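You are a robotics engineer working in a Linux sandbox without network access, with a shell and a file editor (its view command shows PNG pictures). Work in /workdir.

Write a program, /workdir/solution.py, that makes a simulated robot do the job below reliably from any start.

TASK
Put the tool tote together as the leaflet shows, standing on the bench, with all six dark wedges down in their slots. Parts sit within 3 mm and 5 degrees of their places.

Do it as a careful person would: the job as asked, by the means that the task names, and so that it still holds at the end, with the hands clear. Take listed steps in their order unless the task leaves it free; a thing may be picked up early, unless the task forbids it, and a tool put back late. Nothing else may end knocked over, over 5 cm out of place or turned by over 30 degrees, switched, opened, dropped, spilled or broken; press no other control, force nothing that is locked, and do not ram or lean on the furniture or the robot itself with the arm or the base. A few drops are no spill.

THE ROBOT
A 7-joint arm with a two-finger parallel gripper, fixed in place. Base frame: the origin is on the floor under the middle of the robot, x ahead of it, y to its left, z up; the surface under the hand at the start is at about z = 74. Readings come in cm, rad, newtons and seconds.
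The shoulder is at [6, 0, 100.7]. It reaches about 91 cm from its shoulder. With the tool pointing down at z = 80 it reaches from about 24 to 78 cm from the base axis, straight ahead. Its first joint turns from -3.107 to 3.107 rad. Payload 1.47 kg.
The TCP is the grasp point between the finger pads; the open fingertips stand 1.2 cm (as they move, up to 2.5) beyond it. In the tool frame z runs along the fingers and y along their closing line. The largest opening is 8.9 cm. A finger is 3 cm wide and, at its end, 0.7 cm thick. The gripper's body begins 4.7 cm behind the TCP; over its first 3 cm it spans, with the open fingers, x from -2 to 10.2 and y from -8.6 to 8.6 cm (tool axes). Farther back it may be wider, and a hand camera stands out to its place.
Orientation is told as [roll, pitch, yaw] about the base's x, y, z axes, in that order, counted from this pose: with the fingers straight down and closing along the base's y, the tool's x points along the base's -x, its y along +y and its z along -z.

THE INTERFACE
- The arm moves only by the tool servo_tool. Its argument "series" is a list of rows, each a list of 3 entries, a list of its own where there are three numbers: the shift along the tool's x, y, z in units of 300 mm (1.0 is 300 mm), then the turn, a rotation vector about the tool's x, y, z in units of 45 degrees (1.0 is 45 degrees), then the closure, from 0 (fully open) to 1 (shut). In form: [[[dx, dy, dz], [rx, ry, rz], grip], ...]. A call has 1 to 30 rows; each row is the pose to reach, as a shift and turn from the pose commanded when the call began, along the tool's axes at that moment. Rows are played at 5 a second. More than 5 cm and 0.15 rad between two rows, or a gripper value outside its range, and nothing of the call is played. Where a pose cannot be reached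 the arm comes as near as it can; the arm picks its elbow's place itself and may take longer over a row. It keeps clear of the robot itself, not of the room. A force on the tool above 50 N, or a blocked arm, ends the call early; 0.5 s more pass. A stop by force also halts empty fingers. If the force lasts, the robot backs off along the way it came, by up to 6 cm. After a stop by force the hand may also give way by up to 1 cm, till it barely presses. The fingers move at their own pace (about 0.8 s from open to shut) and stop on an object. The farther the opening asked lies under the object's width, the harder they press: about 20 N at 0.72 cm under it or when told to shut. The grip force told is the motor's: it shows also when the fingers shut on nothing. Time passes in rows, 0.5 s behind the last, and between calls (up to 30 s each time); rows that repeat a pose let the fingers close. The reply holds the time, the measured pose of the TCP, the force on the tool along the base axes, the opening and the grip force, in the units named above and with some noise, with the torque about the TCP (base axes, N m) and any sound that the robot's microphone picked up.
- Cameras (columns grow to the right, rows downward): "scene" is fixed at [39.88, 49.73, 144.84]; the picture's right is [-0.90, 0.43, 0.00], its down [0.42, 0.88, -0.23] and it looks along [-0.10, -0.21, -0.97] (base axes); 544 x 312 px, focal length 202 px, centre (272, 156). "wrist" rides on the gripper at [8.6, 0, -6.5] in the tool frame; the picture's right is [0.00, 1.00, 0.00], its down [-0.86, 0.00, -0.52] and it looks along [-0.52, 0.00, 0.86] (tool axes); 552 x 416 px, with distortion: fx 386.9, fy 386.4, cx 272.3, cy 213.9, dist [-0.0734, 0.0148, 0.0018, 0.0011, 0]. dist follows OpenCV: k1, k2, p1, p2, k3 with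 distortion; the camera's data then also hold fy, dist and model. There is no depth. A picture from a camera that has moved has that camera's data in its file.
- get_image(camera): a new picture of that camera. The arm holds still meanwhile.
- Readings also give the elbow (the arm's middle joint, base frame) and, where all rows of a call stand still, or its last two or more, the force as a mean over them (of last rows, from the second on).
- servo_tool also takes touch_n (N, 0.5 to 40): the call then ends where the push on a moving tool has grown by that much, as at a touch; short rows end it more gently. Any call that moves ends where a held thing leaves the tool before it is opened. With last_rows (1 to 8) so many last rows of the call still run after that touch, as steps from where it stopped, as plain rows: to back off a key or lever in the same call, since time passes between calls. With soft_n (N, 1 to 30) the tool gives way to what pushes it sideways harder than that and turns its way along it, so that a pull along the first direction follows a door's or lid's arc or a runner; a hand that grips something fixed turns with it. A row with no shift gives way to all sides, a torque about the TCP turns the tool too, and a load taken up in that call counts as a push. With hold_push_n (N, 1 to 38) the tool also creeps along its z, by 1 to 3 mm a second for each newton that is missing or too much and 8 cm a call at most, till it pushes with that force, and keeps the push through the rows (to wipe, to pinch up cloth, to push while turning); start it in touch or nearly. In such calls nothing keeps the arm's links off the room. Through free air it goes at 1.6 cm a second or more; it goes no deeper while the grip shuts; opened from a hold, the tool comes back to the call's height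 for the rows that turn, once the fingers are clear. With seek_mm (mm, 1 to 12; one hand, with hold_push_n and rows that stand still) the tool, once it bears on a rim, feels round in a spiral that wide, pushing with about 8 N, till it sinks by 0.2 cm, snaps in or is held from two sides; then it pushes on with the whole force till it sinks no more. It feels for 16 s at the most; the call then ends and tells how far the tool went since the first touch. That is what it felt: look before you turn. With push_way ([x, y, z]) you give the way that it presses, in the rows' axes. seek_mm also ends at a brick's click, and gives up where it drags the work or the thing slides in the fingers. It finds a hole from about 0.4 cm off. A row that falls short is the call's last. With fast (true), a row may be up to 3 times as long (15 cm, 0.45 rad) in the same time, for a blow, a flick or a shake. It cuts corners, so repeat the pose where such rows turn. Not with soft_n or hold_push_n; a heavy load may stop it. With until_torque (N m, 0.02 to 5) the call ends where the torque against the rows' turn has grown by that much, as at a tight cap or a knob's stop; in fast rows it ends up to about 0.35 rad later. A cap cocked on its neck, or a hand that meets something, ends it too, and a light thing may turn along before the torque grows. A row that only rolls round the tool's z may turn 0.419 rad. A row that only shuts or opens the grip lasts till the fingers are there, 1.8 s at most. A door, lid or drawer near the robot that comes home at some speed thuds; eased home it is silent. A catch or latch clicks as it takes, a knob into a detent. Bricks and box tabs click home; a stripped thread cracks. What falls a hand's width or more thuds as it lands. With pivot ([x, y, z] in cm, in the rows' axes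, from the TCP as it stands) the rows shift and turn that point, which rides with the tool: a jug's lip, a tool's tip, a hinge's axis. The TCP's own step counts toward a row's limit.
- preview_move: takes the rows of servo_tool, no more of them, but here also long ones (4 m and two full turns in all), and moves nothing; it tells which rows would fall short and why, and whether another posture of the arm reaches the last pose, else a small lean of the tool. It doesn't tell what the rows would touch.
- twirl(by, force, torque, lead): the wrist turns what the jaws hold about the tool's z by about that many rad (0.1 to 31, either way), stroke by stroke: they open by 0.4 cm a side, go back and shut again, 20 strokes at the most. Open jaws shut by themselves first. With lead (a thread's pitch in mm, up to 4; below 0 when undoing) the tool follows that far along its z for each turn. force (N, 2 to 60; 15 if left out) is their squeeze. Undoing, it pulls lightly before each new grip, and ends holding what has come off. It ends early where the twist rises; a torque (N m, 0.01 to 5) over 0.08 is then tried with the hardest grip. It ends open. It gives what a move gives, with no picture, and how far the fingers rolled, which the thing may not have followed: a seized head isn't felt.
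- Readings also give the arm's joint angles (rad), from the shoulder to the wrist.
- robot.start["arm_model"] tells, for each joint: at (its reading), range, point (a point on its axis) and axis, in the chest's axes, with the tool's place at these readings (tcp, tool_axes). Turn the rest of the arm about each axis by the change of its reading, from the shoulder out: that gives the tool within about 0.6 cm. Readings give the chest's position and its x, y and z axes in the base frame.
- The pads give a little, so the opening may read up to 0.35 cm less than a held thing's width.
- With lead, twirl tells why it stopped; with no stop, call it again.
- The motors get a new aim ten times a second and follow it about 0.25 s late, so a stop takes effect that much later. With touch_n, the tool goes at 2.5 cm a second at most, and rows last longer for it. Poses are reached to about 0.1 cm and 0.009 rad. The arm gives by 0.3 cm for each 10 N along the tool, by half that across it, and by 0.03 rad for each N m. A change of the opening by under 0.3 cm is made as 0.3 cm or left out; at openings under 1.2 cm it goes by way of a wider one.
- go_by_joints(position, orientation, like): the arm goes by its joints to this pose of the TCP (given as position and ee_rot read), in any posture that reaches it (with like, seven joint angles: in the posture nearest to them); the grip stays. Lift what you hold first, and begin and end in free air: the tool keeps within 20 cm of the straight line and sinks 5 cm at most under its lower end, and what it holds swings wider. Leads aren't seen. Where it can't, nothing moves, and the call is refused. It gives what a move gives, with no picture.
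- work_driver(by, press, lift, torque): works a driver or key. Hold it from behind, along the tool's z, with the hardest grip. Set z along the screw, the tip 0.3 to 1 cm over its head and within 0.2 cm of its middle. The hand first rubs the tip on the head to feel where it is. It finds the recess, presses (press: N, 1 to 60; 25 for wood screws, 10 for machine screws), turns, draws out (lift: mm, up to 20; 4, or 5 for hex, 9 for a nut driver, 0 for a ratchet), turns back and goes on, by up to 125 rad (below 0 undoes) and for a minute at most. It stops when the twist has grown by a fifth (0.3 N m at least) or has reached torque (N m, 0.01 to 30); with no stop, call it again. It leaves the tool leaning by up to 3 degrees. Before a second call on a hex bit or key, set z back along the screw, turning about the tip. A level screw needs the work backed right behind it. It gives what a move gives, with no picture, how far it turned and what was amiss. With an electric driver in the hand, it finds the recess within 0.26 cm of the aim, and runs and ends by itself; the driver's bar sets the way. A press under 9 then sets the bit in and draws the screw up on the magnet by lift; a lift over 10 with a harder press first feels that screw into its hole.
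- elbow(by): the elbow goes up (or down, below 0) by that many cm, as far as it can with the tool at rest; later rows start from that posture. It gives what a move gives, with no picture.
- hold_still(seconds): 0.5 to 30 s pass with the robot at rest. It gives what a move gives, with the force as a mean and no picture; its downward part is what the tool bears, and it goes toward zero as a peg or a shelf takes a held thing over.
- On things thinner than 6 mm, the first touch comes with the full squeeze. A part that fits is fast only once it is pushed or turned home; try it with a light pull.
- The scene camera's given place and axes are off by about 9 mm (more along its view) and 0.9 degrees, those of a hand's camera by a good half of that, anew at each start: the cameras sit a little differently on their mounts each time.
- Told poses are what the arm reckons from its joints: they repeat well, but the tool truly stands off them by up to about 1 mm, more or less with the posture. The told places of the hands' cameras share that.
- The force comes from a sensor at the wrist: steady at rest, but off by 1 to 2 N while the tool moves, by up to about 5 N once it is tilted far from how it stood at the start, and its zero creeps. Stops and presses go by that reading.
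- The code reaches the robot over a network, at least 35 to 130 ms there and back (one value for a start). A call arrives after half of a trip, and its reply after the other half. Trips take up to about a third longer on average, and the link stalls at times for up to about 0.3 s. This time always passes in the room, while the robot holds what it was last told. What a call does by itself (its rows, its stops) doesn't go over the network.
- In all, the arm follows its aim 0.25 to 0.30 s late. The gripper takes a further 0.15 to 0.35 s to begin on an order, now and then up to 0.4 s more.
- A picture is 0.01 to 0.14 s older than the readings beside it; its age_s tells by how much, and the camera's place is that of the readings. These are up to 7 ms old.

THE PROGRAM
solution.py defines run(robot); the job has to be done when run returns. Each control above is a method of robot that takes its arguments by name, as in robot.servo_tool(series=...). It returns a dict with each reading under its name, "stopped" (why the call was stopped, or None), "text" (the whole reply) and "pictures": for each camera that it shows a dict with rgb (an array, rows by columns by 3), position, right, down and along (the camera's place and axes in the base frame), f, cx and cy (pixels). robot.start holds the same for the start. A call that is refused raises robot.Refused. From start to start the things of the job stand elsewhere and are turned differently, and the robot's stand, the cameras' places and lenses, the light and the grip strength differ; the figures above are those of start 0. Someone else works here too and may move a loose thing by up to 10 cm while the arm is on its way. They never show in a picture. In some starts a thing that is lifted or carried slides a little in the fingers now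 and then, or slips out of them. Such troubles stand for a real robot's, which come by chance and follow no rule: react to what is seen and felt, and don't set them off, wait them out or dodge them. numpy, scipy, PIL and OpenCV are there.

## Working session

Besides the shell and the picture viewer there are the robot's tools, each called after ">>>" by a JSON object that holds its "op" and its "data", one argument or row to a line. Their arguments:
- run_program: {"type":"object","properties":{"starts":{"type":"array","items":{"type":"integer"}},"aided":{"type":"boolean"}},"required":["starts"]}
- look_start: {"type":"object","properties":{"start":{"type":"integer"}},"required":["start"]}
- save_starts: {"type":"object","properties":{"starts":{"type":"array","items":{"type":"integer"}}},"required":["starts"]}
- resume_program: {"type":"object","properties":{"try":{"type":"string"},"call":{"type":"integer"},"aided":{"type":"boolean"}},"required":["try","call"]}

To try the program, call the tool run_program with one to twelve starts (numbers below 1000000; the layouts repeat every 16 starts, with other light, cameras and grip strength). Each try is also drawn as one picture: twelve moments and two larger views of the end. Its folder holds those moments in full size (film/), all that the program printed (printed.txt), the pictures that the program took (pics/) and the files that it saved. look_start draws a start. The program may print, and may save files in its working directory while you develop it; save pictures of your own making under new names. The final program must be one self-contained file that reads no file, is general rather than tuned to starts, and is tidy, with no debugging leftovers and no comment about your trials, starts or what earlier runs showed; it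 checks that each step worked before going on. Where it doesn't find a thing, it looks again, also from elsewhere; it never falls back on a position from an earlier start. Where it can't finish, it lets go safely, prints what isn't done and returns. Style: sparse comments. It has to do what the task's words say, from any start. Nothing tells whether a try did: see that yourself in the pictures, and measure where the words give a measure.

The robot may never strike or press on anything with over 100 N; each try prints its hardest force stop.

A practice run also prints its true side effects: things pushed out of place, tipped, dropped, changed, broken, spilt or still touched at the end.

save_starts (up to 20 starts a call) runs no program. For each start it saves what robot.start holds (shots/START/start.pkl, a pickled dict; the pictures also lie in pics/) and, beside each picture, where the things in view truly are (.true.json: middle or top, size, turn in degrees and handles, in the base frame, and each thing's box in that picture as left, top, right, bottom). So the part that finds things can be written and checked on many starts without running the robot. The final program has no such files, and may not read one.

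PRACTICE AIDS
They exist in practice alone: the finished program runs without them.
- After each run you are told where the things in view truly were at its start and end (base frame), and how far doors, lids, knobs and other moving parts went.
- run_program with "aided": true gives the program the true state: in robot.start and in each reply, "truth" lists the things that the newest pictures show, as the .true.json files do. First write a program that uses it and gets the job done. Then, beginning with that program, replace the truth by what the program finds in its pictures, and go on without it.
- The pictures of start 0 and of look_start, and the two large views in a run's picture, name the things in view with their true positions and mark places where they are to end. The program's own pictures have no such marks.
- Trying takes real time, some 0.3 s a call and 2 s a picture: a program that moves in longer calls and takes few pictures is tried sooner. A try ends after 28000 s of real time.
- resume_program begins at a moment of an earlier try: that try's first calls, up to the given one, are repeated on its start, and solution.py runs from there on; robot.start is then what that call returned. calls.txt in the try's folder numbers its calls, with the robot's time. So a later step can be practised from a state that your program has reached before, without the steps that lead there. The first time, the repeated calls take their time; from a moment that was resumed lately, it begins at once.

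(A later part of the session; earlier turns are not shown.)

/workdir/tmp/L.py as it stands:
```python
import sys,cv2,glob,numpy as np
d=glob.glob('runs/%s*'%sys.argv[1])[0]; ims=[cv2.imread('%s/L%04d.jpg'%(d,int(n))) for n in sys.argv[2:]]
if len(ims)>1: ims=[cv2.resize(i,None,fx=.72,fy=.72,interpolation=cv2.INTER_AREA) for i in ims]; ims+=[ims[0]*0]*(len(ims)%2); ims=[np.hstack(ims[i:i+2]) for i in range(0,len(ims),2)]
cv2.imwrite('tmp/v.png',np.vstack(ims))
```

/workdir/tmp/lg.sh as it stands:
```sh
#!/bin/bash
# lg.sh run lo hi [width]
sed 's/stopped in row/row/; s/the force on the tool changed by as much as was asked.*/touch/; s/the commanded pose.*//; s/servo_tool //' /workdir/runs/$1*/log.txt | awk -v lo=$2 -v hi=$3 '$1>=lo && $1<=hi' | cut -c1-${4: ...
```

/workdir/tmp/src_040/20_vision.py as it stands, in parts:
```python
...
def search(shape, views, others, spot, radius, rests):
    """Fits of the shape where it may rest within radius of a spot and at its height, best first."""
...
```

```bash
cd /workdir; ls runs/040_start280/film | head -20; for s in 280 281 282 283 284 285 286 287 288 289 290 291; do echo $s $(grep -c '' runs/040_start$s/log.txt) $(grep -E 'TROUBLE|!|find|drag' runs/040_start$s/log.txt | cut -c1-70 | tr '\n' ';' | cut -c1-700); done
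```

```text
00_0s.png
01_37s.png
02_123s.png
03_194s.png
04_280s.png
05_393s.png
06_609s.png
07_843s.png
08_1039s.png
09_1215s.png
10_1499s.png
11_1715s.png
280 446 67 TROUBLE no grip on the handle bar; 67 find handle bar [46.4, 24.8, 74.7]; 314 ! servo_tool stopped in row 2: the held thing left the tool; th; 316 TROUBLE the wedge slipped out; 316 find wedge [57.3, 4.0, 76.0]; 653 ! servo_tool stopped in row 3: the force on the tool changed by; 657 ! servo_tool stopped in row 10: the force on the tool changed b; 661 ! servo_tool stopped in row 5: the force on the tool changed by; 665 ! servo_tool stopped in row 9: the force on the tool changed by; 679 TROUBLE things have moved; 702 ! servo_tool stopped in row 10: the force on the tool changed b; 810 ! servo_tool stopped in row 13: the held thing left the tool; t; 812 TROUBLE the wedge s
281 398 307 TROUBLE things have moved; 307 find wedge [34.0, -18.4, 76.0]; 612 ! servo_tool stopped in row 5: the force on the tool changed by; 634 ! servo_tool stopped in row 7: the force on the tool changed by; 647 ! servo_tool stopped in row 5: the force on the tool changed by; 651 ! servo_tool stopped in row 3: the force on the tool changed by; 655 ! servo_tool stopped in row 7: the force on the tool changed by; 724 TROUBLE things have moved; 724 find wedge [39.0, 9.6, 76.0];
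282 366 40 ! servo_tool stopped in row 9: the force on the tool changed by; 629 ! servo_tool stopped in row 4: the force on the tool changed by;
283 368
284 353 294 TROUBLE the side has slid in the fingers; 550 ! servo_tool stopped in row 4: the force on the tool changed by; 595 TROUBLE things have moved;
285 417 477 TROUBLE the divider has slid in the fingers; 587 ! servo_tool stopped in row 8: the force on the tool changed by; 644 ! servo_tool stopped in row 9: the force on the tool changed by; 702 ! servo_tool stopped in row 5: the force on the tool changed by; 706 ! servo_tool stopped in row 7: the force on the tool changed by;
286 409 618 ! servo_tool stopped in row 7: the force on the tool changed by; 625 ! servo_tool stopped in row 13: the force on the tool changed b; 635 ! servo_tool stopped in row 8: the force on the tool changed by; 639 ! servo_tool stopped in row 7: the force on the tool changed by; 643 ! servo_tool stopped in row 5: the force on the tool changed by; 647 ! servo_tool stopped in row 8: the force on the tool changed by; 762 ! servo_tool stopped in row 9: the force on the tool changed by; 763 TROUBLE the fingers met something; 763 find wedge [43.8, 16.7, 76.0]; 779 ! servo_tool stopped in row 9: the force on the tool changed by; 780 TROUBLE the fingers met something; 780 find wedge [43
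287 375 595 ! servo_tool stopped in row 7: the force on the tool changed by; 596 TROUBLE the fingers met something; 596 find handle bar [28.9, 38.1, 74.7]; 638 ! servo_tool stopped in row 6: the force on the tool changed by;
288 353
289 401 459 ! servo_tool stopped in row 20: the force on the tool changed b; 463 ! servo_tool stopped in row 5: the force on the tool changed by; 515 ! servo_tool stopped in row 5: the force on the tool changed by; 532 TROUBLE things have moved; 532 find divider [85.7, 5.2, 75.9];
290 428 400 TROUBLE things have moved; 400 find side [24.6, 71.0, 76.5]; 507 ! servo_tool stopped in row 10: the held thing left the tool; t; 509 TROUBLE the divider slipped out; 509 find divider [26.2, 46.7, 75.8]; 670 ! servo_tool stopped in row 3: the force on the tool changed by; 716 ! servo_tool stopped in row 2: the force on the tool changed by; 720 ! servo_tool stopped in row 12: the force on the tool changed b;
291 416 720 ! servo_tool stopped in row 4: the force on the tool changed by;
```

View /workdir/runs/040_start280/film.png

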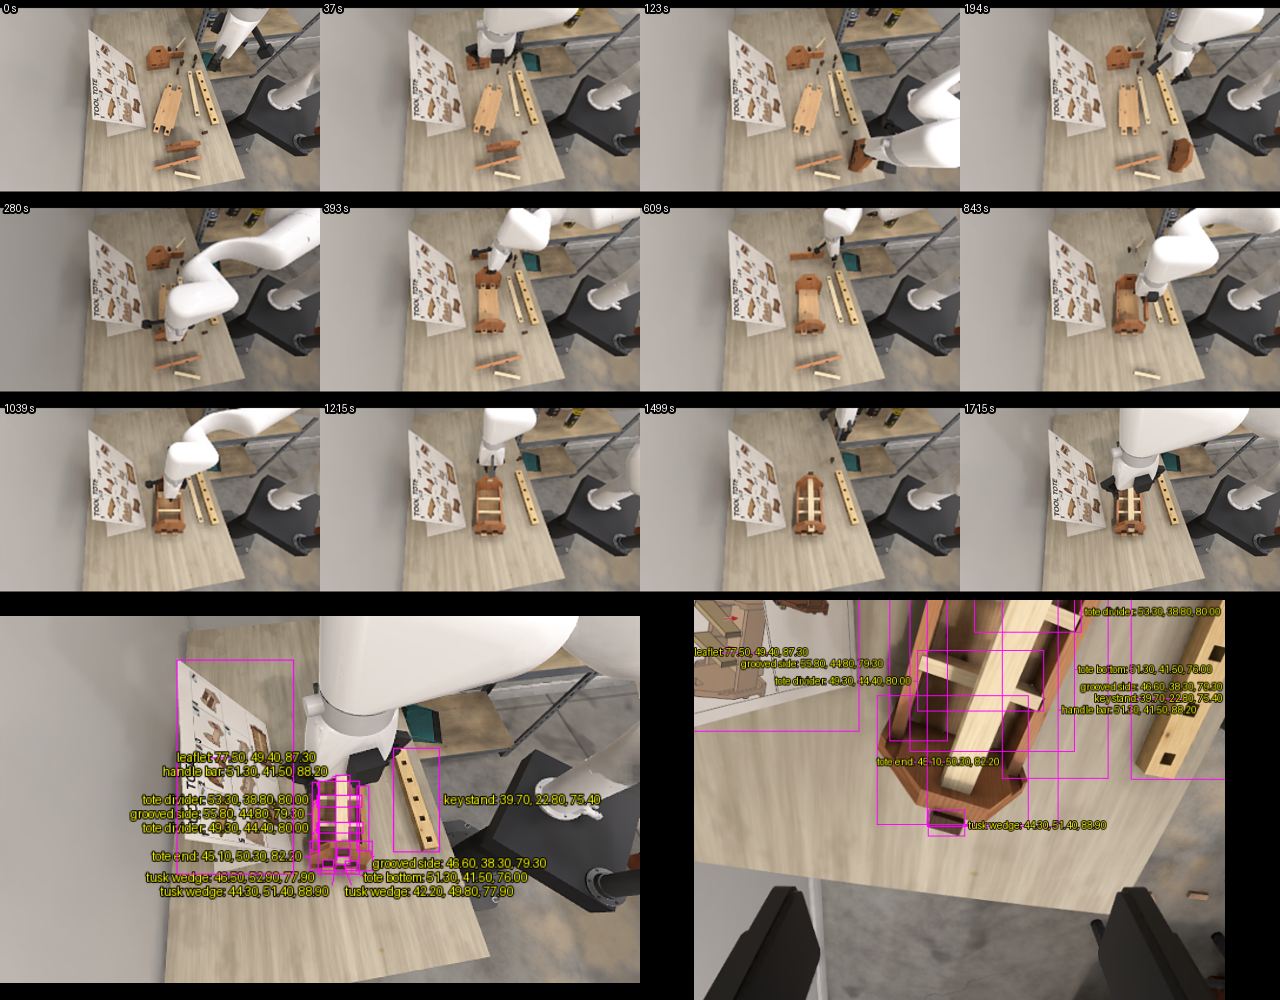

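```bash
cd /workdir; cat > tmp/fin.py <<'EOF'
import sys,glob,cv2,numpy as np,re
run=sys.argv[1]; k=int(sys.argv[2]) if len(sys.argv)>2 else 2
rows=[]
for d in sorted(glob.glob(f'runs/{run}_start*')):
    fs=sorted(glob.glob(d+'/pics/*wrist.png'),key=lambda f:int(re.search(r'(\d+)_wrist',f)[1]))[-k:]
    ims=[cv2.resize(cv2.imread(f),(368,277),interpolation=cv2.INTER_AREA) for f in fs]
    cv2.putText(ims[0],d.split('start')[1],(5,22),0,.7,(0,0,255),2); rows.append(np.hstack(ims))
per=max(1,4//k)
while len(rows)%per: rows.append(rows[0]*0)
rows=[np.hstack(rows[i:i+per]) for i in range(0,len(rows),per)]
cv2.imwrite('tmp/v.png',np.vstack(rows))
EOF
python3 tmp/fin.py 040 2; bash tmp/lg.sh 040_start286 755 800 200; bash tmp/lg.sh 040_start287 588 604 200; bash tmp/lg.sh 040_start280 58 76 200
```

```text
 757 look  tote 0.85/334 [46.94, 26.34, 73.87] [0.0, -0.0] 
 757 check True False [0.11, -0.05, -0.0] [0.0, -0.0, 0.0]
 757 == next wedge done 12 clock 1343.0 cpu 158
 757 take wedge [43.8, 16.7, 76.0] G [0.0, -0.6, 5.6] tilt 0.0 w 1.2 goal 0.7
 761 look  tote 0.62/172 [47.02, 26.28, 73.87] [-0.022, -0.022] 
 762   ! row 9: touch
 763 TROUBLE the fingers met something
 763 == next wedge done 12 clock 1363.5 cpu 159
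 763 find wedge [43.8, 16.7, 76.0]
 772   cand [(0.85, 128, [43.8, 16.7, 76.0], [0.0, 0.0, 1.0]), (0.83, 140, [43.8, 16.7, 76.0], [0.0, -0.0, 1.0]), (0.83, 140, [43.8, 16.7, 76.0], [0.0, 0.0, 1.0])] cpu 162
 772   found [43.8, 16.7, 76.0] up [0.01, 0.0, 1.0]
 772 check True False [0.17, 0.0, 0.0] [-0.0, 0.0, -0.004]
 772 take wedge [43.8, 16.7, 76.0] G [0.0, 0.0, 5.6] tilt 0.01 w 1.2 goal 0.7
 778 look  tote 0.89/151 [47.06, 26.28, 73.78] [-0.0, 0.0] 
 779   ! row 9: touch
 780 TROUBLE the fingers met something
 780 == next wedge done 12 clock 1430.0 cpu 174
 780 find wedge [43.8, 16.7, 76.0]
 790   cand [(0.87, 128, [43.8, 16.7, 76.0], [0.0, 0.0, 1.0]), (0.85, 140, [43.8, 16.7, 76.0], [0.0, 0.0, 1.0]), (0.85, 140, [43.8, 16.7, 76.0], [0.0, 0.0, 1.0])] cpu 176
 790   found [43.8, 16.7, 76.0] up [0.01, 0.01, 1.0]
 790   lengthwise 4.2 0.21 0.23
 790 check True False [0.14, 0.01, 0.0] [0.0, 0.0, -0.004]
 790 take wedge [43.8, 16.8, 76.0] G [-0.5, 0.0, 5.97] tilt 0.27 w 2.4 goal 0.7
 794 look  tote 0.88/335 [46.95, 26.39, 73.88] [0.0, 0.0] 
 797 look held 0.65/94 d[-0.05, 0.01, 0.04] r[-0.0, -0.003, 0.0] tote 0.78/91 [46.96, 26.4, 73.92] [0.0, -0.0] 
 797   opening 2.4
 797   route low 57 2 top 17.5
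 588   creep False steps 5 of 0.7 F [-0.2, -0.4, -0.1, -0.4, 1.6, 3.9]
 591 look  tote 0.92/441 [46.08, 38.37, 73.92]  
 591 check True False [-0.02, 0.07, -0.0] [0.0, 0.0, 0.001]
 591 == next handle bar done 10 clock 1059.5 cpu 117
 591 take handle bar [28.9, 38.0, 74.7] G [7.5, 0.0, 2.6] tilt 0.0 w 2.4 goal 20.9
 594 look  tote 0.78/27 [46.08, 38.37, 73.9] [-0.0, -0.0] 
 595   ! row 7: touch
 596 TROUBLE the fingers met something
 596 == next handle bar done 10 clock 1076.6 cpu 117
 596 find handle bar [28.9, 38.1, 74.7]
  59 look  tote 0.86/228 [51.66, 41.22, 73.89]  
  59 == next end done 0 clock 148.5 cpu 37
  59 take handle bar [46.4, 24.8, 74.7] G [4.5, 0.0, 2.6] tilt 0.0 w 2.4 goal [45.5, 26.0, 73.9]
  63 look  tote 0.84/59 [51.65, 41.22, 73.93]  
  67 TROUBLE no grip on the handle bar
  67 == next end done 0 clock 175.9 cpu 45
  67 find handle bar [46.4, 24.8, 74.7]
```

View /workdir/tmp/v.png

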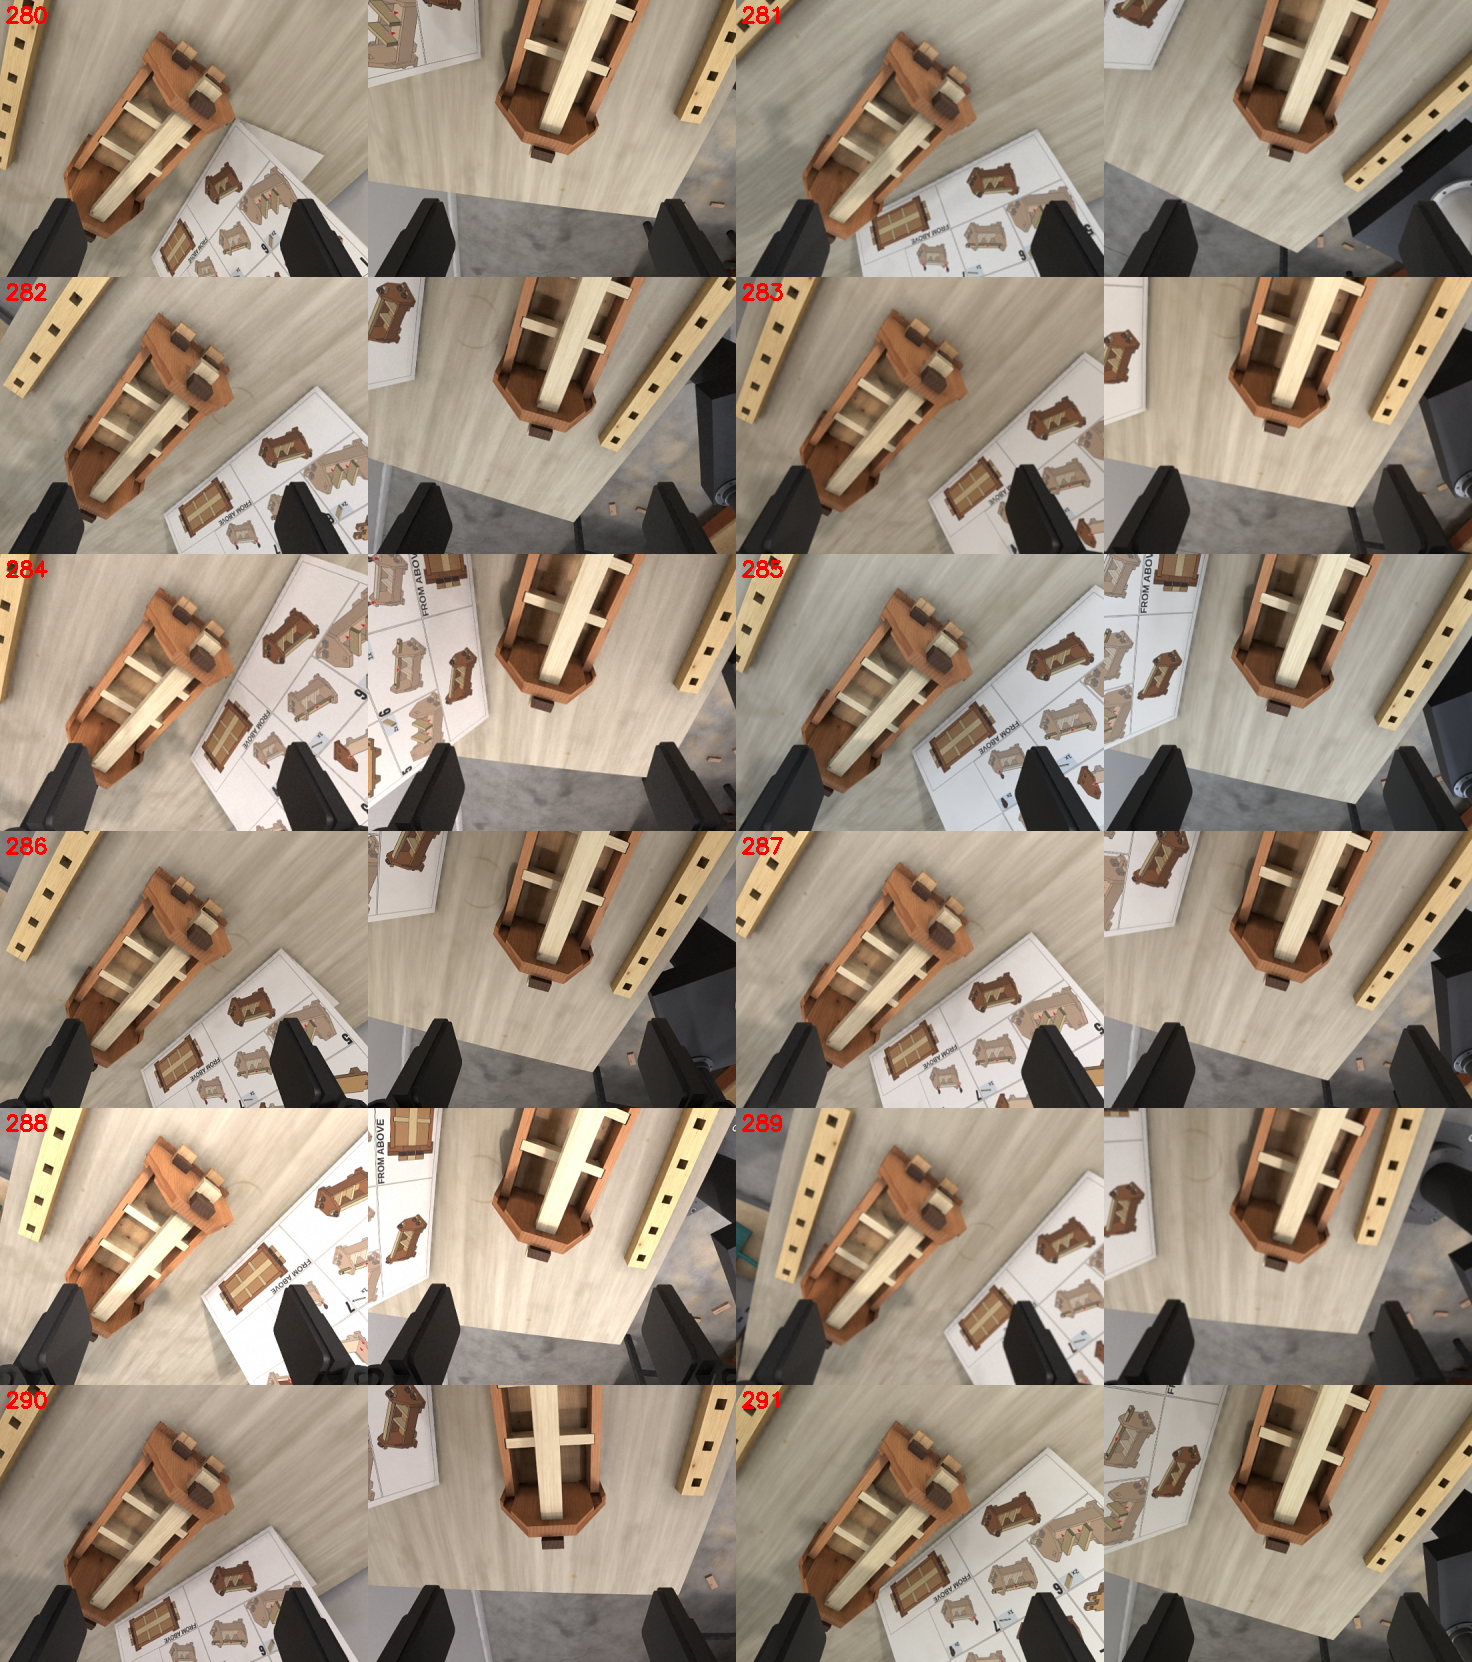

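```bash
cd /workdir; cat src/60_job.py | sed -n 1,330p
```

```text
# ---------------------------------------------------------------- handling

# Offsets to try in turn where a part does not enter: the way it can slide in the fingers, and square to that.
NUDGES = 0.06 * np.array([(0, 0), (0, 0), (1, 0), (-1, 0), (0, 0.8), (0, -0.8), (2, 0), (-2, 0),
                          (0, 0), (3, 0), (-3, 0), (1, 0.8), (-1, -0.8), (1, -0.8), (-1, 0.8)])
LAG = np.repeat([0.1, 0.009], 3)


class Handler(Planner):
    """Takes things, sets them down and fits them."""

    def __init__(self, robot):
        super().__init__(robot)
        self.entered, self.fallen, self.taken_hold = None, False, None

    def take(self, plan):
        """Grips the thing as planned, after a last look at it."""
        arm, thing = self.arm, plan.thing
        thing.T = thought = thing.T @ plan.twin
        self.travel(thing.T @ plan.grip @ shift(0, 0, -HOVER), plan.width + SPARE)
        self.look_at(thing)
        if any(other.lost for other in self.things) or thing.shape.apart(thing.T, thought) > 0.8:
            raise Trouble('things have moved')
        grip = thing.T @ plan.grip
        if not self.go([grip @ shift(0, 0, -k) for k in (4.5, 3.5, 2.7, 2, 1.4, 0.9, 0.5, 0.2, 0)], touch_n=6):
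            if norm(arm.T[:3, 3] - grip[:3, 3]) > 0.3:
                arm.move(grip @ shift(0, 0, -HOVER))
                self.bumps.append(grip)
                thing.lost = True
                raise Trouble('the fingers met something')
            arm.move(shift(0.1 * Z) @ arm.T)
        arm.set_opening(0)
        self.width = plan.width
        if not -0.5 < arm.opening - plan.width < 0.25:
            self.let_go()
            self.bumps.append(grip)
            thing.lost = True
            raise Trouble(f'no grip on the {thing.shape.name}')
        self.held, self.fallen, thing.sought = thing, abs(thing.T[2, 2]) < 0.9, False
        self.hold = self.first_hold = between_pads(inv(arm.measured) @ thing.T, inv(plan.G))
        self.look(just_taken=True)
        self.taken_hold = self.hold

    def let_go(self):
        arm, self.held = self.arm, None
        arm.set_opening(self.width + SPARE)
        arm.follow([arm.T @ shift(0, 0, -k) for k in (0.4, 1, 2, 3, 4.5, HOVER)])

    def creep(self, way, length, most):
        """Goes on by single millimetres till the push reaches `most`. Tells whether it went all the way."""
        rest = self.arm.force()
        for _ in range(max(1, round(length / 0.1))):
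            if not self.go([shift(0.1 * way) @ self.arm.T] * 4) or (rest - self.arm.felt) @ way > most:
                return False
        return True

    def set_down(self, T):
        self.travel(shift(2.5 * Z) @ T @ inv(self.hold))
        self.look()
        over = shift(1.6 * Z) @ T @ inv(self.hold)
        self.go(line(self.arm.T, over, 0.4, 0.05) + line(over, shift(-1.1 * Z) @ over, 0.25), touch_n=4)
        self.creep(-Z, 2.5, 0.6)
        thing = self.held
        self.let_go()
        thing.T = T
        thing.stops += (thing.middle[:2],)
        self.look_at(thing)
        if thing.shape is SIDE and self.fallen and abs(T[2, 2]) > 0.9:  # which face has the grooves shows best now
            thing.lost = True

    def slide(self, T):
        """Slides the held bottom over the bench."""
        self.go(line(self.arm.T, T @ inv(self.hold), 0.3), touch_n=8)
        self.let_go()
        self.look()

    def drag(self, thing):
        """Draws a thing that cannot be gripped into the open with the shut fingertips."""
        arm, poses = self.arm, self.plan_dragging(thing)
        if poses is None:
            raise Trouble(f'the {thing.shape.name} cannot be moved')
        self.travel(poses[0] @ shift(0, 0, -4), 0)
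        self.go(line(arm.T, shift(0.4 * Z) @ poses[0], 0.4), touch_n=4)
        self.creep(-Z, 1.0, 3)
        step = shift(poses[1][:3, 3] - poses[0][:3, 3])
        self.go(line(arm.T, step @ arm.T, 0.3), touch_n=8)
        self.go(line(arm.T, arm.T @ shift(0, 0, -4)))
        thing.T, thing.lost = step @ thing.T, True

    def aim(self, seat, left):
        """Where the held part is to stand before a gate."""
        way, closing = self.way_out(seat), self.arm.T[:3, 1]
        sliding = unit(np.cross(way, Z if seat.shape is END else closing))
        main, other = NUDGES[seat.misses % len(NUDGES)] * (2.5 if seat.shape is WEDGE else 1)
        if seat.rise:
            main, other = 2 * other, main
        offset = main * sliding + other * np.cross(way, sliding) * (seat.shape is not END)
        if seat.shape is SIDE:
            offset -= 0.02 * self.bottom.T[:3, :3] @ seat.aside  # the groove's inner wall guides it, the outer does not
        return shift(offset) @ self.place_of(seat, left) @ seat.stance

    def pivoting(self, seat, dip, swing=0.0):
        """A turn of the bar in its first hole."""
        hole = carry(self.place_of(seat), 10.7 * seat.way + 0.8 * Z)
        return spin_about(hole, dip * np.cross(self.way_out(seat), Z) + swing * Z)

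    def confirm(self, seat):
        """Makes sure that the last look showed nothing against going on with the held part."""
        thing = self.held
        slid = not self.held_seen or (seat.rise and thing.shape.apart(self.hold, self.taken_hold) > 1.3)
        if slid and thing is not self.entered and self.depth_left(seat, thing.T) < seat.start + seat.rise:
            self.withdraw(seat, seat.start + seat.rise)
        if self.bottom.lost or slid:
            raise Trouble(f'the {thing.shape.name} has slid in the fingers' if slid else 'the tote has moved')

    def align(self, seat, gate):
        """Brings the held part square before a gate. Returns how far it is from it.

        The servo comes to rest up to half a millimetre off, anew after each small detour;
        so it makes detours until the picture shows the part in line.
        """
        arm, thing, R = self.arm, self.held, self.bottom.T[:3, :3]
        way, aside = R @ seat.way, R @ seat.aside
        leads = [-14 * seat.way + 0.8 * Z] if seat.shape is HANDLE else seat.leads
        across = np.eye(3) - np.outer(way, way) - (np.outer(Z, Z) if seat.shape is END else 0)
        slack = np.where(seat.aside, 1, 2 if seat.rise else 1) * (3 if seat.shape is WEDGE else 1)
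        errors = [np.zeros(6)]
        for k in range(7):
            lag = np.clip(np.mean(errors[1:] or errors, 0), -LAG, LAG)
            goal = self.aim(seat, gate + 0.28) @ inv(self.hold) @ shift(-lag[:3]) @ spin(-lag[3:])
            if gate == seat.gates[0]:
                detour = shift(0.9 * way + 0.35 * (aside + np.cross(way, aside))) @ goal @ spin([0.025] * 3)
            else:
                detour = shift(0.4 * way) @ self.pivoting(seat, 0.025, 0.025) @ goal
            if seat.shape is END:
                goal = shift(0.2 * Z) @ goal
            back = shift(0.4 * way) @ arm.T
            self.go([back] + line(back, detour, 0.5) + [detour] + line(detour, goal, 0.4) + [goal])
            if seat.shape is END:
                self.creep(-Z, 0.7, 1.5)
            commanded, view = arm.T, self.look()
            self.bottom.lost |= not self.tote_seen
            self.confirm(seat)
            off = inv(commanded) @ view.tool
            errors.append(np.r_[off[:3, 3], rotvec(off)])
            left = self.depth_left(seat, thing.T) - seat.rise / 2
            wanted = self.aim(seat, left)
            miss = carry(thing.T, leads) - carry(wanted, leads)
            if seat.shape is END:  # it stands on the bench, whatever height the picture suggests
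                rays = carry(wanted, leads) - view.T[:3, 3]
                miss -= rays * miss[:, 2:] / rays[:, 2:]
            miss, skew = (np.abs(miss @ across @ R) / slack).max(), norm(rotvec(inv(wanted) @ thing.T)) / slack.min()
            if max(miss / 0.03, skew / 0.007) < 1 + 0.18 * k:
                break
        return left - gate

    def heel_and_toe(self, seat, gap):
        """Lowers a board's heel into its groove, moves it up to the groove's floor, and brings the toe in as well."""
        along = unit(np.subtract(*carry(self.held.T, seat.leads)) * [1, 1, 0])
        if not self.creep(-Z, gap + 0.6 * seat.rise, 1.2):
            return False
        self.creep(along, 0.3 if seat.shape is SIDE else 0.4, 1.0)
        if not self.creep(-Z, 0.9 * seat.rise, 1.5 if seat.shape is SIDE else 3):
            return False
        T = self.held.T
        level = shift(-0.1 * along) @ T @ spin_about(seat.leads[1], -rotvec(seat.stance)) @ inv(T)
        return self.go(line(self.arm.T, level @ self.arm.T, 0.3, 0.015))

    def withdraw(self, seat, left):
        """Draws the held part straight back till its leads have this much left."""
        way, thing = self.way_out(seat), self.held
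        depths = (carry(thing.T, seat.leads) - carry(self.place_of(seat), seat.leads)) @ way
        least = self.depth_left(seat, thing.T) if seat.shape is HANDLE else depths.min()
        self.go(line(self.arm.T, shift(max(0.2, left - least) * way) @ self.arm.T, 0.3), touch_n=12)

    def enter(self, seat, gate):
        thing = self.held
        for _ in range(4 if seat.rise else 7):
            gap = self.align(seat, gate)
            if seat.rise:
                free = self.heel_and_toe(seat, gap)
            else:
                depth, most = {END: (0.8, 6), WEDGE: (0.4, 5), HANDLE: (0.4, 2)}[seat.shape]
                free = self.creep(-self.way_out(seat), max(gap, 0) + depth, most)
            self.look()
            inside = gate - self.depth_left(seat, thing.T)
            if free and (inside > 0.08 and self.astray(seat, thing.T) < 0.35 if seat.rise else inside > 0.18):
                seat.misses, self.entered = 0, thing
                return
            seat.misses += 1
            self.withdraw(seat, gate + 0.6)
        raise Trouble(f'the {seat.shape.name} does not enter')

    def pass_ledge(self, seat):
        """Brings a side past the tops of its grooves' outer walls, which begin lower than the inner ones."""
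        arm, thing = self.arm, self.held
        for nudge in 0.03, 0.08, 0.05, 0.13:
            start = shift(-nudge * self.bottom.T[:3, :3] @ seat.aside) @ self.place_of(seat, 8.2) @ inv(thing.T) @ arm.T
            self.go(line(arm.T, start, 0.25, 0.02) + [start] + line(start, shift(-1.2 * Z) @ start, 0.2), touch_n=5)
            self.look()
            if self.astray(seat, thing.T) < 0.25 and self.depth_left(seat, thing.T) < 7.3:
                return
            self.withdraw(seat, 8.2)

    def advance(self, seat, left):
        """Slides the held part along its way till this much is left; draws it out again where it sticks."""
        arm, thing, stride, snags = self.arm, self.held, 2.0, 0
        way, now = self.way_out(seat), self.depth_left(seat, thing.T)
        while now > left + 0.15:
            if snags > 3 or self.bottom.lost or self.astray(seat, thing.T) > 0.45:
                self.withdraw(seat, seat.start)
                self.entered = None
                raise Trouble(f'the {seat.shape.name} sticks')
            step, start = min(now - left, stride), self.place_of(seat, now) @ inv(self.hold) if snags else arm.T
            if not self.go(line(arm.T, start, 0.3) + line(start, shift(-step * way) @ start, 0.25), touch_n=7):
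                self.go([shift(0.2 * way) @ arm.T] * 2)
            self.look()
            before, now = now, self.depth_left(seat, thing.T)
            stride, snags = (5.0, snags) if before - now > 0.5 * step else (1.0, snags + 1)

    def stir(self, T, way):
        """Frees a bar that binds by small moves across its way."""
        sides = 0 * Z, np.cross(way, Z), np.cross(Z, way), Z, -Z, 0 * Z
        self.go([shift(0.15 * side) @ T for side in sides for _ in range(2)] + [T])

    def feed(self, seat, left):
        """Carries the bar on through the first end till this much is left, or the fingers come up to an end.

        An end that it rubs leans over and binds it: so it goes tip down, and gives way to the hole's walls.
        """
        arm, bar, way = self.arm, self.held, self.way_out(seat)
        rest, ease, snags = arm.force(), np.zeros(3), 0
        while True:
            now = self.depth_left(seat, bar.T)
            stride = min(3, now - left, self.stroke_from(seat, arm.T))
            if stride < 0.3:
                return
            if snags > 6 or self.bottom.lost:
                raise Trouble('the handle bar sticks')
            start, goal = (shift(ease) @ self.pivoting(seat, 0.03) @ self.place_of(seat, depth) @ inv(self.hold)
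                           for depth in (now, now - stride))
            self.go(line(arm.T, start, 0.4) + line(start, goal, 0.25), touch_n=2.5)
            push = arm.force() - rest
            if abs(push[2]) > 1.5:
                ease = np.clip(ease + 0.02 * push[2] * Z, -0.15, 0.15)
            if push @ way > 1.5:
                self.stir(shift(0.5 * way) @ arm.T, way)
            self.look()
            snags += self.depth_left(seat, bar.T) > now - 0.5

    def thread(self, seat, left):
        """Brings the bar's tip through the second end. Where it catches, the end leans away and holds the push."""
        arm, way = self.arm, self.way_out(seat)
        self.withdraw(seat, seat.gates[1] + 0.6)
        self.enter(seat, seat.gates[1])
        rest = arm.force()
        for _ in range(round((self.depth_left(seat, self.held.T) - left) / 0.1)):
            self.go([shift(-0.1 * way) @ arm.T] * 4)
            if (arm.felt - rest) @ way > 0.8:
                self.stir(arm.T, way)
                if (arm.felt - rest) @ way > 2:
                    break

    def insert(self, seat, until):
        thing = self.held
        if thing is not self.entered:
            for descend in False, True:
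                self.travel(self.approach(seat) @ inv(self.hold), descend=descend)
                self.look()
                self.bottom.lost |= descend and not self.tote_seen
                self.confirm(seat)
            home = self.place_of(seat, until) @ inv(self.hold)
            if not self.arm.solve(home)[1][0] or any(
                    hand_gap(part.shape, inv(home) @ part.T, self.width + 1, 0.2) < -0.05 for part in self.tote()):
                raise Trouble(f'the {seat.shape.name} has slid in the fingers')
            self.enter(seat, seat.gates[0])
        way = self.way_out(seat)
        if seat.shape is HANDLE:
            self.feed(seat, max(until, seat.gates[1] + 0.7))
            if until < seat.gates[1] and self.depth_left(seat, thing.T) < seat.gates[1] + 1.2:
                self.thread(seat, until)
        elif seat.shape is WEDGE:
            self.go(line(self.arm.T, shift((until + 0.3 - self.depth_left(seat, thing.T)) * Z) @ self.arm.T, 0.25),
                    touch_n=7)
            self.creep(-Z, until + 0.6, 2)
        else:
            if seat.shape is SIDE and self.depth_left(seat, thing.T) > 7.3:
                self.pass_ledge(seat)
            self.advance(seat, 0.3)
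            self.creep(-way, 0.7, 5 if seat.shape is END else 2)
        self.leave(seat)

    def leave(self, seat):
        """Lets go of a part in its seat."""
        thing = self.held
        left = self.depth_left(seat, thing.T)
        self.let_go()
        stays_short = seat.shape is HANDLE or (seat.shape is END and left > 0.5)
        self.check(seat, thing, [self.look()], left if stays_short else 0)

    def fit_in_seat(self, seat, thing, views, left):
        """Takes the thing to have this much depth left, unless the pictures clearly show otherwise."""
        shape, others = thing.shape, [other for other in self.things if other is not thing]
        expected, guided = self.place_of(seat, left), seat.way[2] > 0
        if shape is HANDLE:  # in one hole only, it hangs tip down or tail down
            guesses = [self.pivoting(seat, dip) @ expected for dip in (0.06, -0.09)]
        else:
            guesses = [self.place_of(seat, depth) for depth in np.arange(0, min(seat.gates[-1], 4.5) + 0.3, 0.4)]
        fits = [Fit([Thing(shape, T)], views, others, GUIDED if guided else ANYHOW / 10, spans=NEAR)
                for T in [expected, *guesses]]
        for spread, spans in (ANYHOW / 10, NEAR), (ANYHOW, WIDE):
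            fit = Fit([thing], views, others, spread, spans=spans)
            if not guided or shape.apart(fit.T, self.place_of(seat, self.depth_left(seat, fit.T))) > 0.8:
                fits.append(fit)
        fit, *rivals = (lengthwise(thing, fit, views, others) if shape is HANDLE else fit for fit in fits)
        if seat.rise and fit.score > 0.5:  # a board's long edges fit as well a little higher
            rivals = [rival for rival in rivals if shape.apart(rival.T, fit.T) > 1.2]
        return best_of([fit] + [rival for rival in rivals if rival.merit > 1.35 * fit.merit + 3
                                and (shape is HANDLE or rival.score > fit.score + 0.1)])

    def check(self, seat, thing, views, left=0.0, felt_home=False):
        """Sees where a thing sits that should have this much depth left, and counts it in if it is home."""
        fit = self.fit_in_seat(seat, thing, views, left)
        thing.T = fit.T
        if seat.shape is HANDLE and self.in_holes(seat, fit.T).all():
            thing.T = self.place_of(seat, self.depth_left(seat, fit.T))
            thing.T = Fit([thing], views, self.things, IN_HOLES, thing.T, NEAR).T
        thing.lost, seat.thing, thing.seat = fit.score < 0.27, None, None
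        place, middle = self.place_of(seat), seat.shape.middle
```

```bash
cd /workdir; cat src/60_job.py | sed -n 331,580p
```

```text
        off = inv(place) @ thing.T
        miss = carry(off, middle) - middle
        if seat.way[2]:  # it cannot sink too far, and the hand tells its height better than a picture
            miss[2] -= np.clip(miss[2], -0.5, 0.3 * felt_home)
        if not thing.lost and norm(rotvec(off)) < 0.08 and norm(miss) < (0.15 if seat.shape is HANDLE else 0.25):
            thing.T, seat.thing, thing.seat = place @ levelled(off, 0), thing, seat

    def press(self, seat, wedge):
        """Pushes a wedge that stands proud down with the shut fingertips, and feels where it ends."""
        arm = self.arm
        grips = (self.place_of(seat) @ grasps_of(WEDGE).G[i] for i, _, _ in self.seat_grips(seat, seat.short))
        grip = next((T for T in grips if self.hindrances([shift(k * Z) @ T for k in (1, 3, 4.6)], 0, self.tote())
                     in (set(), {wedge})), None)
        if grip is None:
            raise Trouble('a wedge is out of reach')
        over = shift(4.6 * Z) @ grip
        self.travel(over, 0)
        touched = not self.go(line(over, shift(0.4 * Z) @ grip, 0.15), touch_n=8)
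        proud = max(0, hand(0)[0].gap(WEDGE, inv(arm.measured) @ self.place_of(seat)))
        self.go(line(arm.T, over) + line(over, over @ shift(0, 0, -2)), 4.0)
        wedge.T = self.place_of(seat, proud)
        self.check(seat, wedge, [self.look()], proud, touched and proud < 0.2)
        wedge.lost |= not touched and not seat.thing

    def pushing_pose(self, seat, left):
        """A tool pose with the shut fingertips against the bar's tail when it is home, free from this far back."""
        way, tips = self.way_out(seat), np.concatenate(finger_blocks(0, -0.05)[::2])
        for lean, quarters in itertools.product((0, 0.25, -0.25), (1, 3, 0, 2)):
            outward = unit((self.bottom.T[:3, 3] + 14 * way - self.arm.shoulder) * [1, 1, 0])
            T = spin(lean * np.cross(outward, Z)) @ spin((heading(way) + quarters * QUARTER) * Z) @ DOWN
            corners = carry(T, tips)
            touching = carry(T, 2.4 * Z) * (1 - np.abs(Z)) - way * (way @ carry(T, 2.4 * Z) - (corners @ way).min())
            T = shift(carry(self.place_of(seat), 14 * seat.way + 0.35 * Z) - touching - corners[:, 2].min() * Z) @ T
            poses = np.array([shift(depth * way + rise * Z) @ T for depth, rise in ((0, 0), (left, 0), (left, 4))])
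            if self.arm.solve(poses)[1].all() and self.room(poses[1], 0) > 0.2:
                return T
        raise Trouble('the handle bar is out of reach')

    def push(self, seat, bar):
        """Pushes the bar home by its tail with the shut fingers: held fast, it would bind in its two holes.

        The fingers may touch it some way before their outline does; each stroke narrows down by how much.
        """
        arm, left, early = self.arm, self.depth_left(seat, bar.T), 0.9
        home = inv(self.place_of(seat)) @ self.pushing_pose(seat, left + 1.5)
        self.travel(shift(4 * Z) @ self.place_of(seat, left + 1.5) @ home, 0)
        self.travel(self.place_of(seat, left + 1.5) @ home)
        reached = np.inf
        for _ in range(6):
            expected = max(0, min(left, reached - early))
            bar.T = self.place_of(seat, expected)
            self.check(seat, bar, [self.look()], expected)
            left = self.depth_left(seat, bar.T)
            if left < 0.08 or bar.lost or self.bottom.lost or not self.in_holes(seat, bar.T).all():
                break
            seat.thing = bar.seat = None
            early = min(early, reached - left)
            self.go(line(arm.T, self.place_of(seat, early) @ home, 0.2), touch_n=2.5)
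            reached = self.depth_left(seat, arm.measured @ inv(home))
            self.go(line(arm.T, shift(0.6 * self.way_out(seat)) @ arm.T, 0.3))
        seat.misses += not seat.thing
        self.go(line(arm.T, shift(4 * Z) @ arm.T))


# ---------------------------------------------------------------- the job

class Job(Handler):
    def __init__(self, robot):
        super().__init__(robot)
        self.put_aside, self.target = [], None

    def move_aside(self, thing, waiting=()):
        """Sets the thing down in a free place: upright, or else on a face from which it can be stood upright."""
        if thing.shape is HANDLE and len(self.tote()) > 2 and self.engaged(self.steps[4][0], thing.T):
            raise Trouble('the handle bar is in the way')
        plan = self.plan_moving(thing, waiting)
        if not plan and len(self.tote()) == 1 and distance_between(thing, self.bottom) < 3:
            sliding = self.plan_sliding([thing])
            if sliding and not sliding.blockers & set(waiting):
                self.site = sliding.goal
                return self.carry_out(sliding, self.slide, [thing, *waiting])
        for other in set(waiting) & set(self.loose()) - {self.entered, *self.put_aside}:
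            if not plan and distance_between(thing, other) < 8:
                self.put_aside.append(other)
                plan = self.plan_moving(other, self.loose())
        if not plan or plan.blockers & set(waiting):
            return self.drag(thing)
        self.carry_out(plan, self.set_down, waiting)

    def choose(self, seats):
        """The best of these seats to fill next, and a plan for it."""
        options = []
        for seat in seats:
            for seat.way in (X, -X) if seat.shape is HANDLE else (seat.way,):
                plan = self.plan_fitting(seat, self.loose(seat.shape), seat.start)
                options += [(plan, seat, seat.way)] if plan else []
        if not options:
            return seats[0], None
        plan, seat, seat.way = min(options, key=lambda option: option[0].cost)
        return seat, plan

    def prepare(self):
        """Makes one move that is better made before the ends stand. Tells whether there was any."""
        if not list(self.good_sites(self.bottom.T[None], 0.5)):
            plan = self.plan_sliding()
            if plan:
                self.site = plan.goal
                self.carry_out(plan, self.slide)
                return True
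        self.site = None
        for thing in self.loose():
            if (distance_between(thing, self.bottom) < 12 and thing.shape is not END and thing not in self.put_aside
                    and not self.stays_at_hand(thing)):
                self.put_aside.append(thing)
                self.move_aside(thing)
                return True
        return False

    def carry_out(self, plan, then, waiting=()):
        """Takes the thing and goes on with it; but first clears away one thing that is in the way."""
        if plan.blockers:
            return self.move_aside(min(plan.blockers, key=lambda other: other.shape.radius), [plan.thing, *waiting])
        self.take(plan)
        then(plan.goal)

    def find_lost(self):
        """Finds a lost thing, and sees what else has been disturbed there. Tells whether any was lost."""
        thing = next((thing for thing in [self.bottom, *self.things] if thing.lost), None)
        if thing:
            views = self.find_again(thing, [self.place_of(seat, left) for seat in self.open_seats(thing.shape)
                                            for left in np.arange(0, min(seat.gates[-1], 4), 0.8)])
            self.review(views)
            self.check_seats(views)
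        return thing is not None

    def do_next(self):
        for _ in range(5):
            if not self.find_lost():
                break
        self.skyline = self.relief(self.things, 7)
        seats = self.open_seats()
        shape = seats[0].shape
        if not self.loose(shape):
            self.find_missing()
        if len(self.tote()) == 1 and self.prepare():
            return
        begun = [(seat, thing) for seat in seats for thing in self.loose(shape) if self.engaged(seat, thing.T)]
        seat, self.entered = begun[0] if begun else (None, None)
        if begun:
            if shape is HANDLE and self.depth_left(seat, self.entered.T) < 0:
                seat.way = -seat.way
            left = self.depth_left(seat, self.entered.T)
            if shape is WEDGE:
                return self.press(seat, self.entered)
            if shape is HANDLE and self.in_holes(seat, self.entered.T).all() and seat.misses % 4 < 3:
                return self.push(seat, self.entered)
            plan = self.plan_fitting(seat, [self.entered], max(left, seat.gates[1]) if shape is HANDLE else left)
            seat.misses += not plan
        else:
            seat, plan = self.choose(seats)
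        if plan:
            self.target = seat
            self.carry_out(plan, functools.partial(self.insert, seat))
        elif self.loose(shape) and self.seat_grips(seat, seat.start) and not begun:
            self.move_aside(min(self.loose(shape), key=lambda thing: -thing.T[2, 2]))
        else:
            raise Trouble(f'no {shape.name} can be brought to its place')

    def free_hand(self):
        """Leaves what is held in its seat if it has entered, else in a free place or right below."""
        thing, seat = self.held, self.target
        if thing and thing is self.bottom:
            self.let_go()
        elif thing and seat and seat.shape is thing.shape and (thing is self.entered or self.engaged(seat, thing.T)):
            self.leave(seat)
        elif thing:
            self.look()
            if self.bottom.lost:
                self.find_tote_from_above()
            spot = self.spot_for_held()
            if spot is not None:
                with contextlib.suppress(Trouble):
                    self.set_down(spot)
            if self.held:
                height = thing.corners[:, 2].min() - self.level
                self.go(line(self.arm.T, shift(-height * Z) @ self.arm.T, 0.3), touch_n=3)
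                self.let_go()
                thing.lost = True

    def check_seats(self, views):
        """Reopens the seats whose parts are seen not to be in place. An end that is wedged cannot have left it."""
        wedges = [seat.thing for seat in self.steps[1] if seat.thing]
        for thing in self.tote() if self.tote_seen else ():
            wedged = thing.shape is END and any(norm(wedge.middle - thing.middle) < 10 for wedge in wedges)
            fit = Fit([thing], views, self.things, IN_PLAY, spans=(2, 2))
            if thing.seat and not wedged and fit.count > 25 and (fit.score < 0.5 or thing.shape is HANDLE):
                self.check(thing.seat, thing, views)

    def inspect(self):
        frame = self.facing(self.bottom.T)
        views = [view for v, azimuth in ((-9, 0.9), (-9, -1.9), (9, -0.9), (9, 1.9))
                 for view in self.view(carry(frame, (0, v, 19)), 24, heading(frame[:, 0]) + azimuth)]
        self.track_tote(views)
        self.check_seats(views)
        self.find_lost()

    def assemble(self):
        most, idle, troubles = 1, 0, 0
        while self.open_seats() and idle < 24:
            try:
                self.free_hand()
                if troubles and troubles % 4 == 0:
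                    troubles += 1
                    self.inspect()
                self.unrest = 0.3 * min(max(0, troubles - 1, idle - 10), 5)
                self.do_next()
                if not self.open_seats():
                    self.inspect()
            except (Trouble, self.arm.robot.Refused) as trouble:
                troubles += 1
                print(f'Trying again: {trouble}.')
            idle += 1
            if len(self.tote()) > most:
                most, idle, troubles, self.put_aside = len(self.tote()), 0, 0, []

    def stand_clear(self):
        self.free_hand()
        self.rise(self.level + 32)


def run(robot):
    job = Job(robot)
    for steps in (job.survey, job.assemble), (job.stand_clear,):
        try:
            for step in steps:
                step()
        except (Trouble, robot.Refused) as trouble:
            print(f'Stopped: {trouble}.')
    missing = [seat.shape.name for step in job.steps for seat in step if not seat.thing]
    print('Not in place: ' + ', '.join(missing) if missing else 'The tote is assembled.')
```

```bash
cd /workdir; grep -nE '^ ?76[1-3]|^ ?779|^ ?780' runs/040_start286/calls.txt | cut -c1-400; ls runs/040_start286 | grep -v pkl | grep -v '^L' | head; python3 tmp/L.py 040_start286 761 778 794; cp tmp/v.png tmp/v1.png;  python3 tmp/L.py 040_start287 594; cp tmp/v.png tmp/v2.png; python3 tmp/L.py 040_start280 63; cp tmp/v.png tmp/v3.png; python3 -c "
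import cv2,numpy as np
a,b,c=[cv2.imread(f'tmp/v{i}.png') for i in (1,2,3)]
print(a.shape,b.shape)
d=np.hstack([b,c]); w=1500
cv2.imwrite('tmp/v.png',np.vstack([cv2.resize(x,(w,int(x.shape[0]*w/x.shape[1])),interpolation=cv2.INTER_AREA) for x in (a,d)]))"; bash tmp/lg.sh 040_start287 596 640 200; bash tmp/lg.sh 040_start280 67 100 200
```

```text
761:761 1357.5 s get_image
762:762 1361.7 s servo_tool
763:763 1363.5 s servo_tool
779:779 1428.1 s servo_tool
780:780 1430.0 s servo_tool
calls.txt
film
film.png
log.txt
pics
printed.txt
solution.py
(1198, 1590, 3) (832, 1104, 3)
 596 TROUBLE the fingers met something
 596 == next handle bar done 10 clock 1076.6 cpu 117
 596 find handle bar [28.9, 38.1, 74.7]
 605   cand [(0.9, 305, [27.0, 43.6, 74.7], [-0.0, 0.0, 1.0]), (0.78, 283, [25.2, 45.3, 74.7], [-0.0, 0.0, 1.0]), (0.62, 328, [29.7, 40.9, 74.7], [-0.0, 0.0, 1.0])] cpu 119
 605   found [27.0, 43.6, 74.7] up [-0.0, 0.0, 1.0]
 605 take handle bar [27.0, 43.6, 74.7] G [7.5, 0.0, 2.6] tilt 0.0 w 2.4 goal 20.9
 609 look  tote 0.62/13 [46.08, 38.38, 73.9] [0.0, 0.0] 
 612 look held 0.86/136 d[-0.01, 0.02, 0.03] r[0.0, -0.004, 0.001] tote 0.00/0 [46.08, 38.38, 73.9] [0.0, 0.0] 
 612   opening 2.42
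 612   route low 84 6 top 20.4
 618 look held 0.85/134 d[-0.02, 0.02, 0.05] r[-0.0, -0.007, 0.003] left 26.28 miss [[-0.0, 3.3, 65.7]] rot [0.005, 0.005, -0.003] tote 0.79/200 [46.06, 38.4, 73.9] [-0.0, -0.0] 
 618   route short 0 7 top 19.2
 620 look held 0.81/135 d[0.0, 0.02, 0.04] r[-0.0, -0.006, 0.002] left 26.38 miss [[-0.0, 0.3, 3.3]] rot [0.002, -0.006, 0.004] tote 0.92/217 [46.05, 38.4, 73.95] [-0.0, -0.0] 
 620 align 25.4 0
 622 look held 0.85/105 d[0.01, 0.02, 0.05] r[-0.0, -0.005, 0.002] left 25.68 miss [[0.0, -0.8, -1.2]] rot [0.001, -0.002, 0.003] tote 0.93/314 [46.06, 38.39, 73.91] [-0.001, -0.0] 
 624 look held 0.84/106 d[0.0, 0.02, 0.05] r[-0.0, -0.005, 0.003] left 25.69 miss [[0.0, -0.1, 0.0]] rot [0.005, -0.0, -0.0] tote 0.93/307 [46.08, 38.38, 73.93] [-0.001, 0.0] 
 625   force [-0.36, 0.72, -0.88] [-0.08, -0.1, 0.0]
 632   creep True steps 7 of 0.69 F [0.4, 0.2, 0.2, 0.4, 0.5, 0.7, 0.4, 0.5]
 633 look held 0.80/93 d[-0.02, 0.02, 0.04] r[0.0, -0.004, 0.002] left 25.06 miss [[-0.0, 0.1, -0.6]] rot [0.005, -0.001, 0.001] tote 0.93/371 [46.08, 38.4, 73.94] [-0.001, -0.0] 
 633 feed 20.95
 634   force [-0.5, 0.82, -0.65] [-0.1, -0.1, -0.01]
 636   force [-0.06, 1.28, -0.22] [-0.22, -0.1, 0.0]
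 637 look held 0.87/90 d[-0.02, 0.02, 0.05] r[-0.0, -0.005, 0.002] left 22.13 miss [[-0.0, 0.3, -1.8]] rot [0.003, 0.025, -0.0] tote 0.87/418 [46.09, 38.43, 73.93] [-0.0, 0.0] 
 638   ! row 6: touch
 639   force [-0.49, 0.92, -0.55] [-0.08, -0.11, 0.0]
 640   force [-0.27, 0.76, -0.8] [-0.09, -0.08, 0.0]
  67 TROUBLE no grip on the handle bar
  67 == next end done 0 clock 175.9 cpu 45
  67 find handle bar [46.4, 24.8, 74.7]
  77   cand [(0.95, 254, [48.5, 31.5, 74.7], [-0.0, 0.0, 1.0]), (0.72, 244, [46.4, 33.8, 74.7], [0.0, 0.0, 1.0]), (0.68, 251, [51.3, 28.4, 74.7], [0.0, 0.0, 1.0])] cpu 47
  77   found [48.5, 31.5, 74.7] up [-0.0, 0.0, 1.0]
  77 take end [21.5, 47.1, 82.1] G [0.0, 0.0, 16.65] tilt 0.0 w 1.4 goal 0.0
  80 look  tote 0.00/0 [51.66, 41.26, 73.93]  
  83 look held 0.92/307 d[0.05, 0.01, -0.17] r[0.0, -0.005, -0.001] tote 0.00/0 [51.66, 41.26, 73.93]  
  83   opening 1.39
  83   route low 40 6 top 8.0
  86 look held 0.90/307 d[0.07, 0.01, -0.17] r[-0.0, -0.006, -0.001] left 5.70 miss [[0.0, 5.9, 77.5], [-0.0, 5.9, 77.5]] rot [-0.001, 0.002, 0.001] tote 0.84/101 [51.67, 41.2, 73.9]  
  86   route short 0 6 top 6.9
  88 look held 0.92/307 d[0.07, 0.01, -0.17] r[-0.001, -0.006, -0.001] left 5.80 miss [[0.0, 0.2, 21.0], [-0.0, 0.2, 20.9]] rot [-0.001, 0.002, 0.002] tote 0.85/109 [51.67, 41.2, 73.89]  
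  88 align 4.0 0
  92   creep False steps 2 of 0.7 F [-1.8, -0.9, 1.6]
  93 look held 0.93/294 d[0.07, 0.01, -0.17] r[-0.0, -0.006, -0.001] left 4.33 miss [[-0.1, -0.9, 0.7], [0.1, -0.9, 0.6]] rot [-0.003, -0.001, -0.003] tote 0.92/106 [51.66, 41.2, 73.9]  
  96   creep False steps 1 of 0.7 F [-0.3, 1.6]
  97 look held 0.89/291 d[0.07, -0.01, -0.17] r[-0.006, -0.009, -0.0] left 4.22 miss [[0.1, 0.9, 0.6], [-0.1, 0.9, 0.6]] rot [0.0, 0.009, 0.002] tote 0.91/107 [51.68, 41.21, 73.9]  
```

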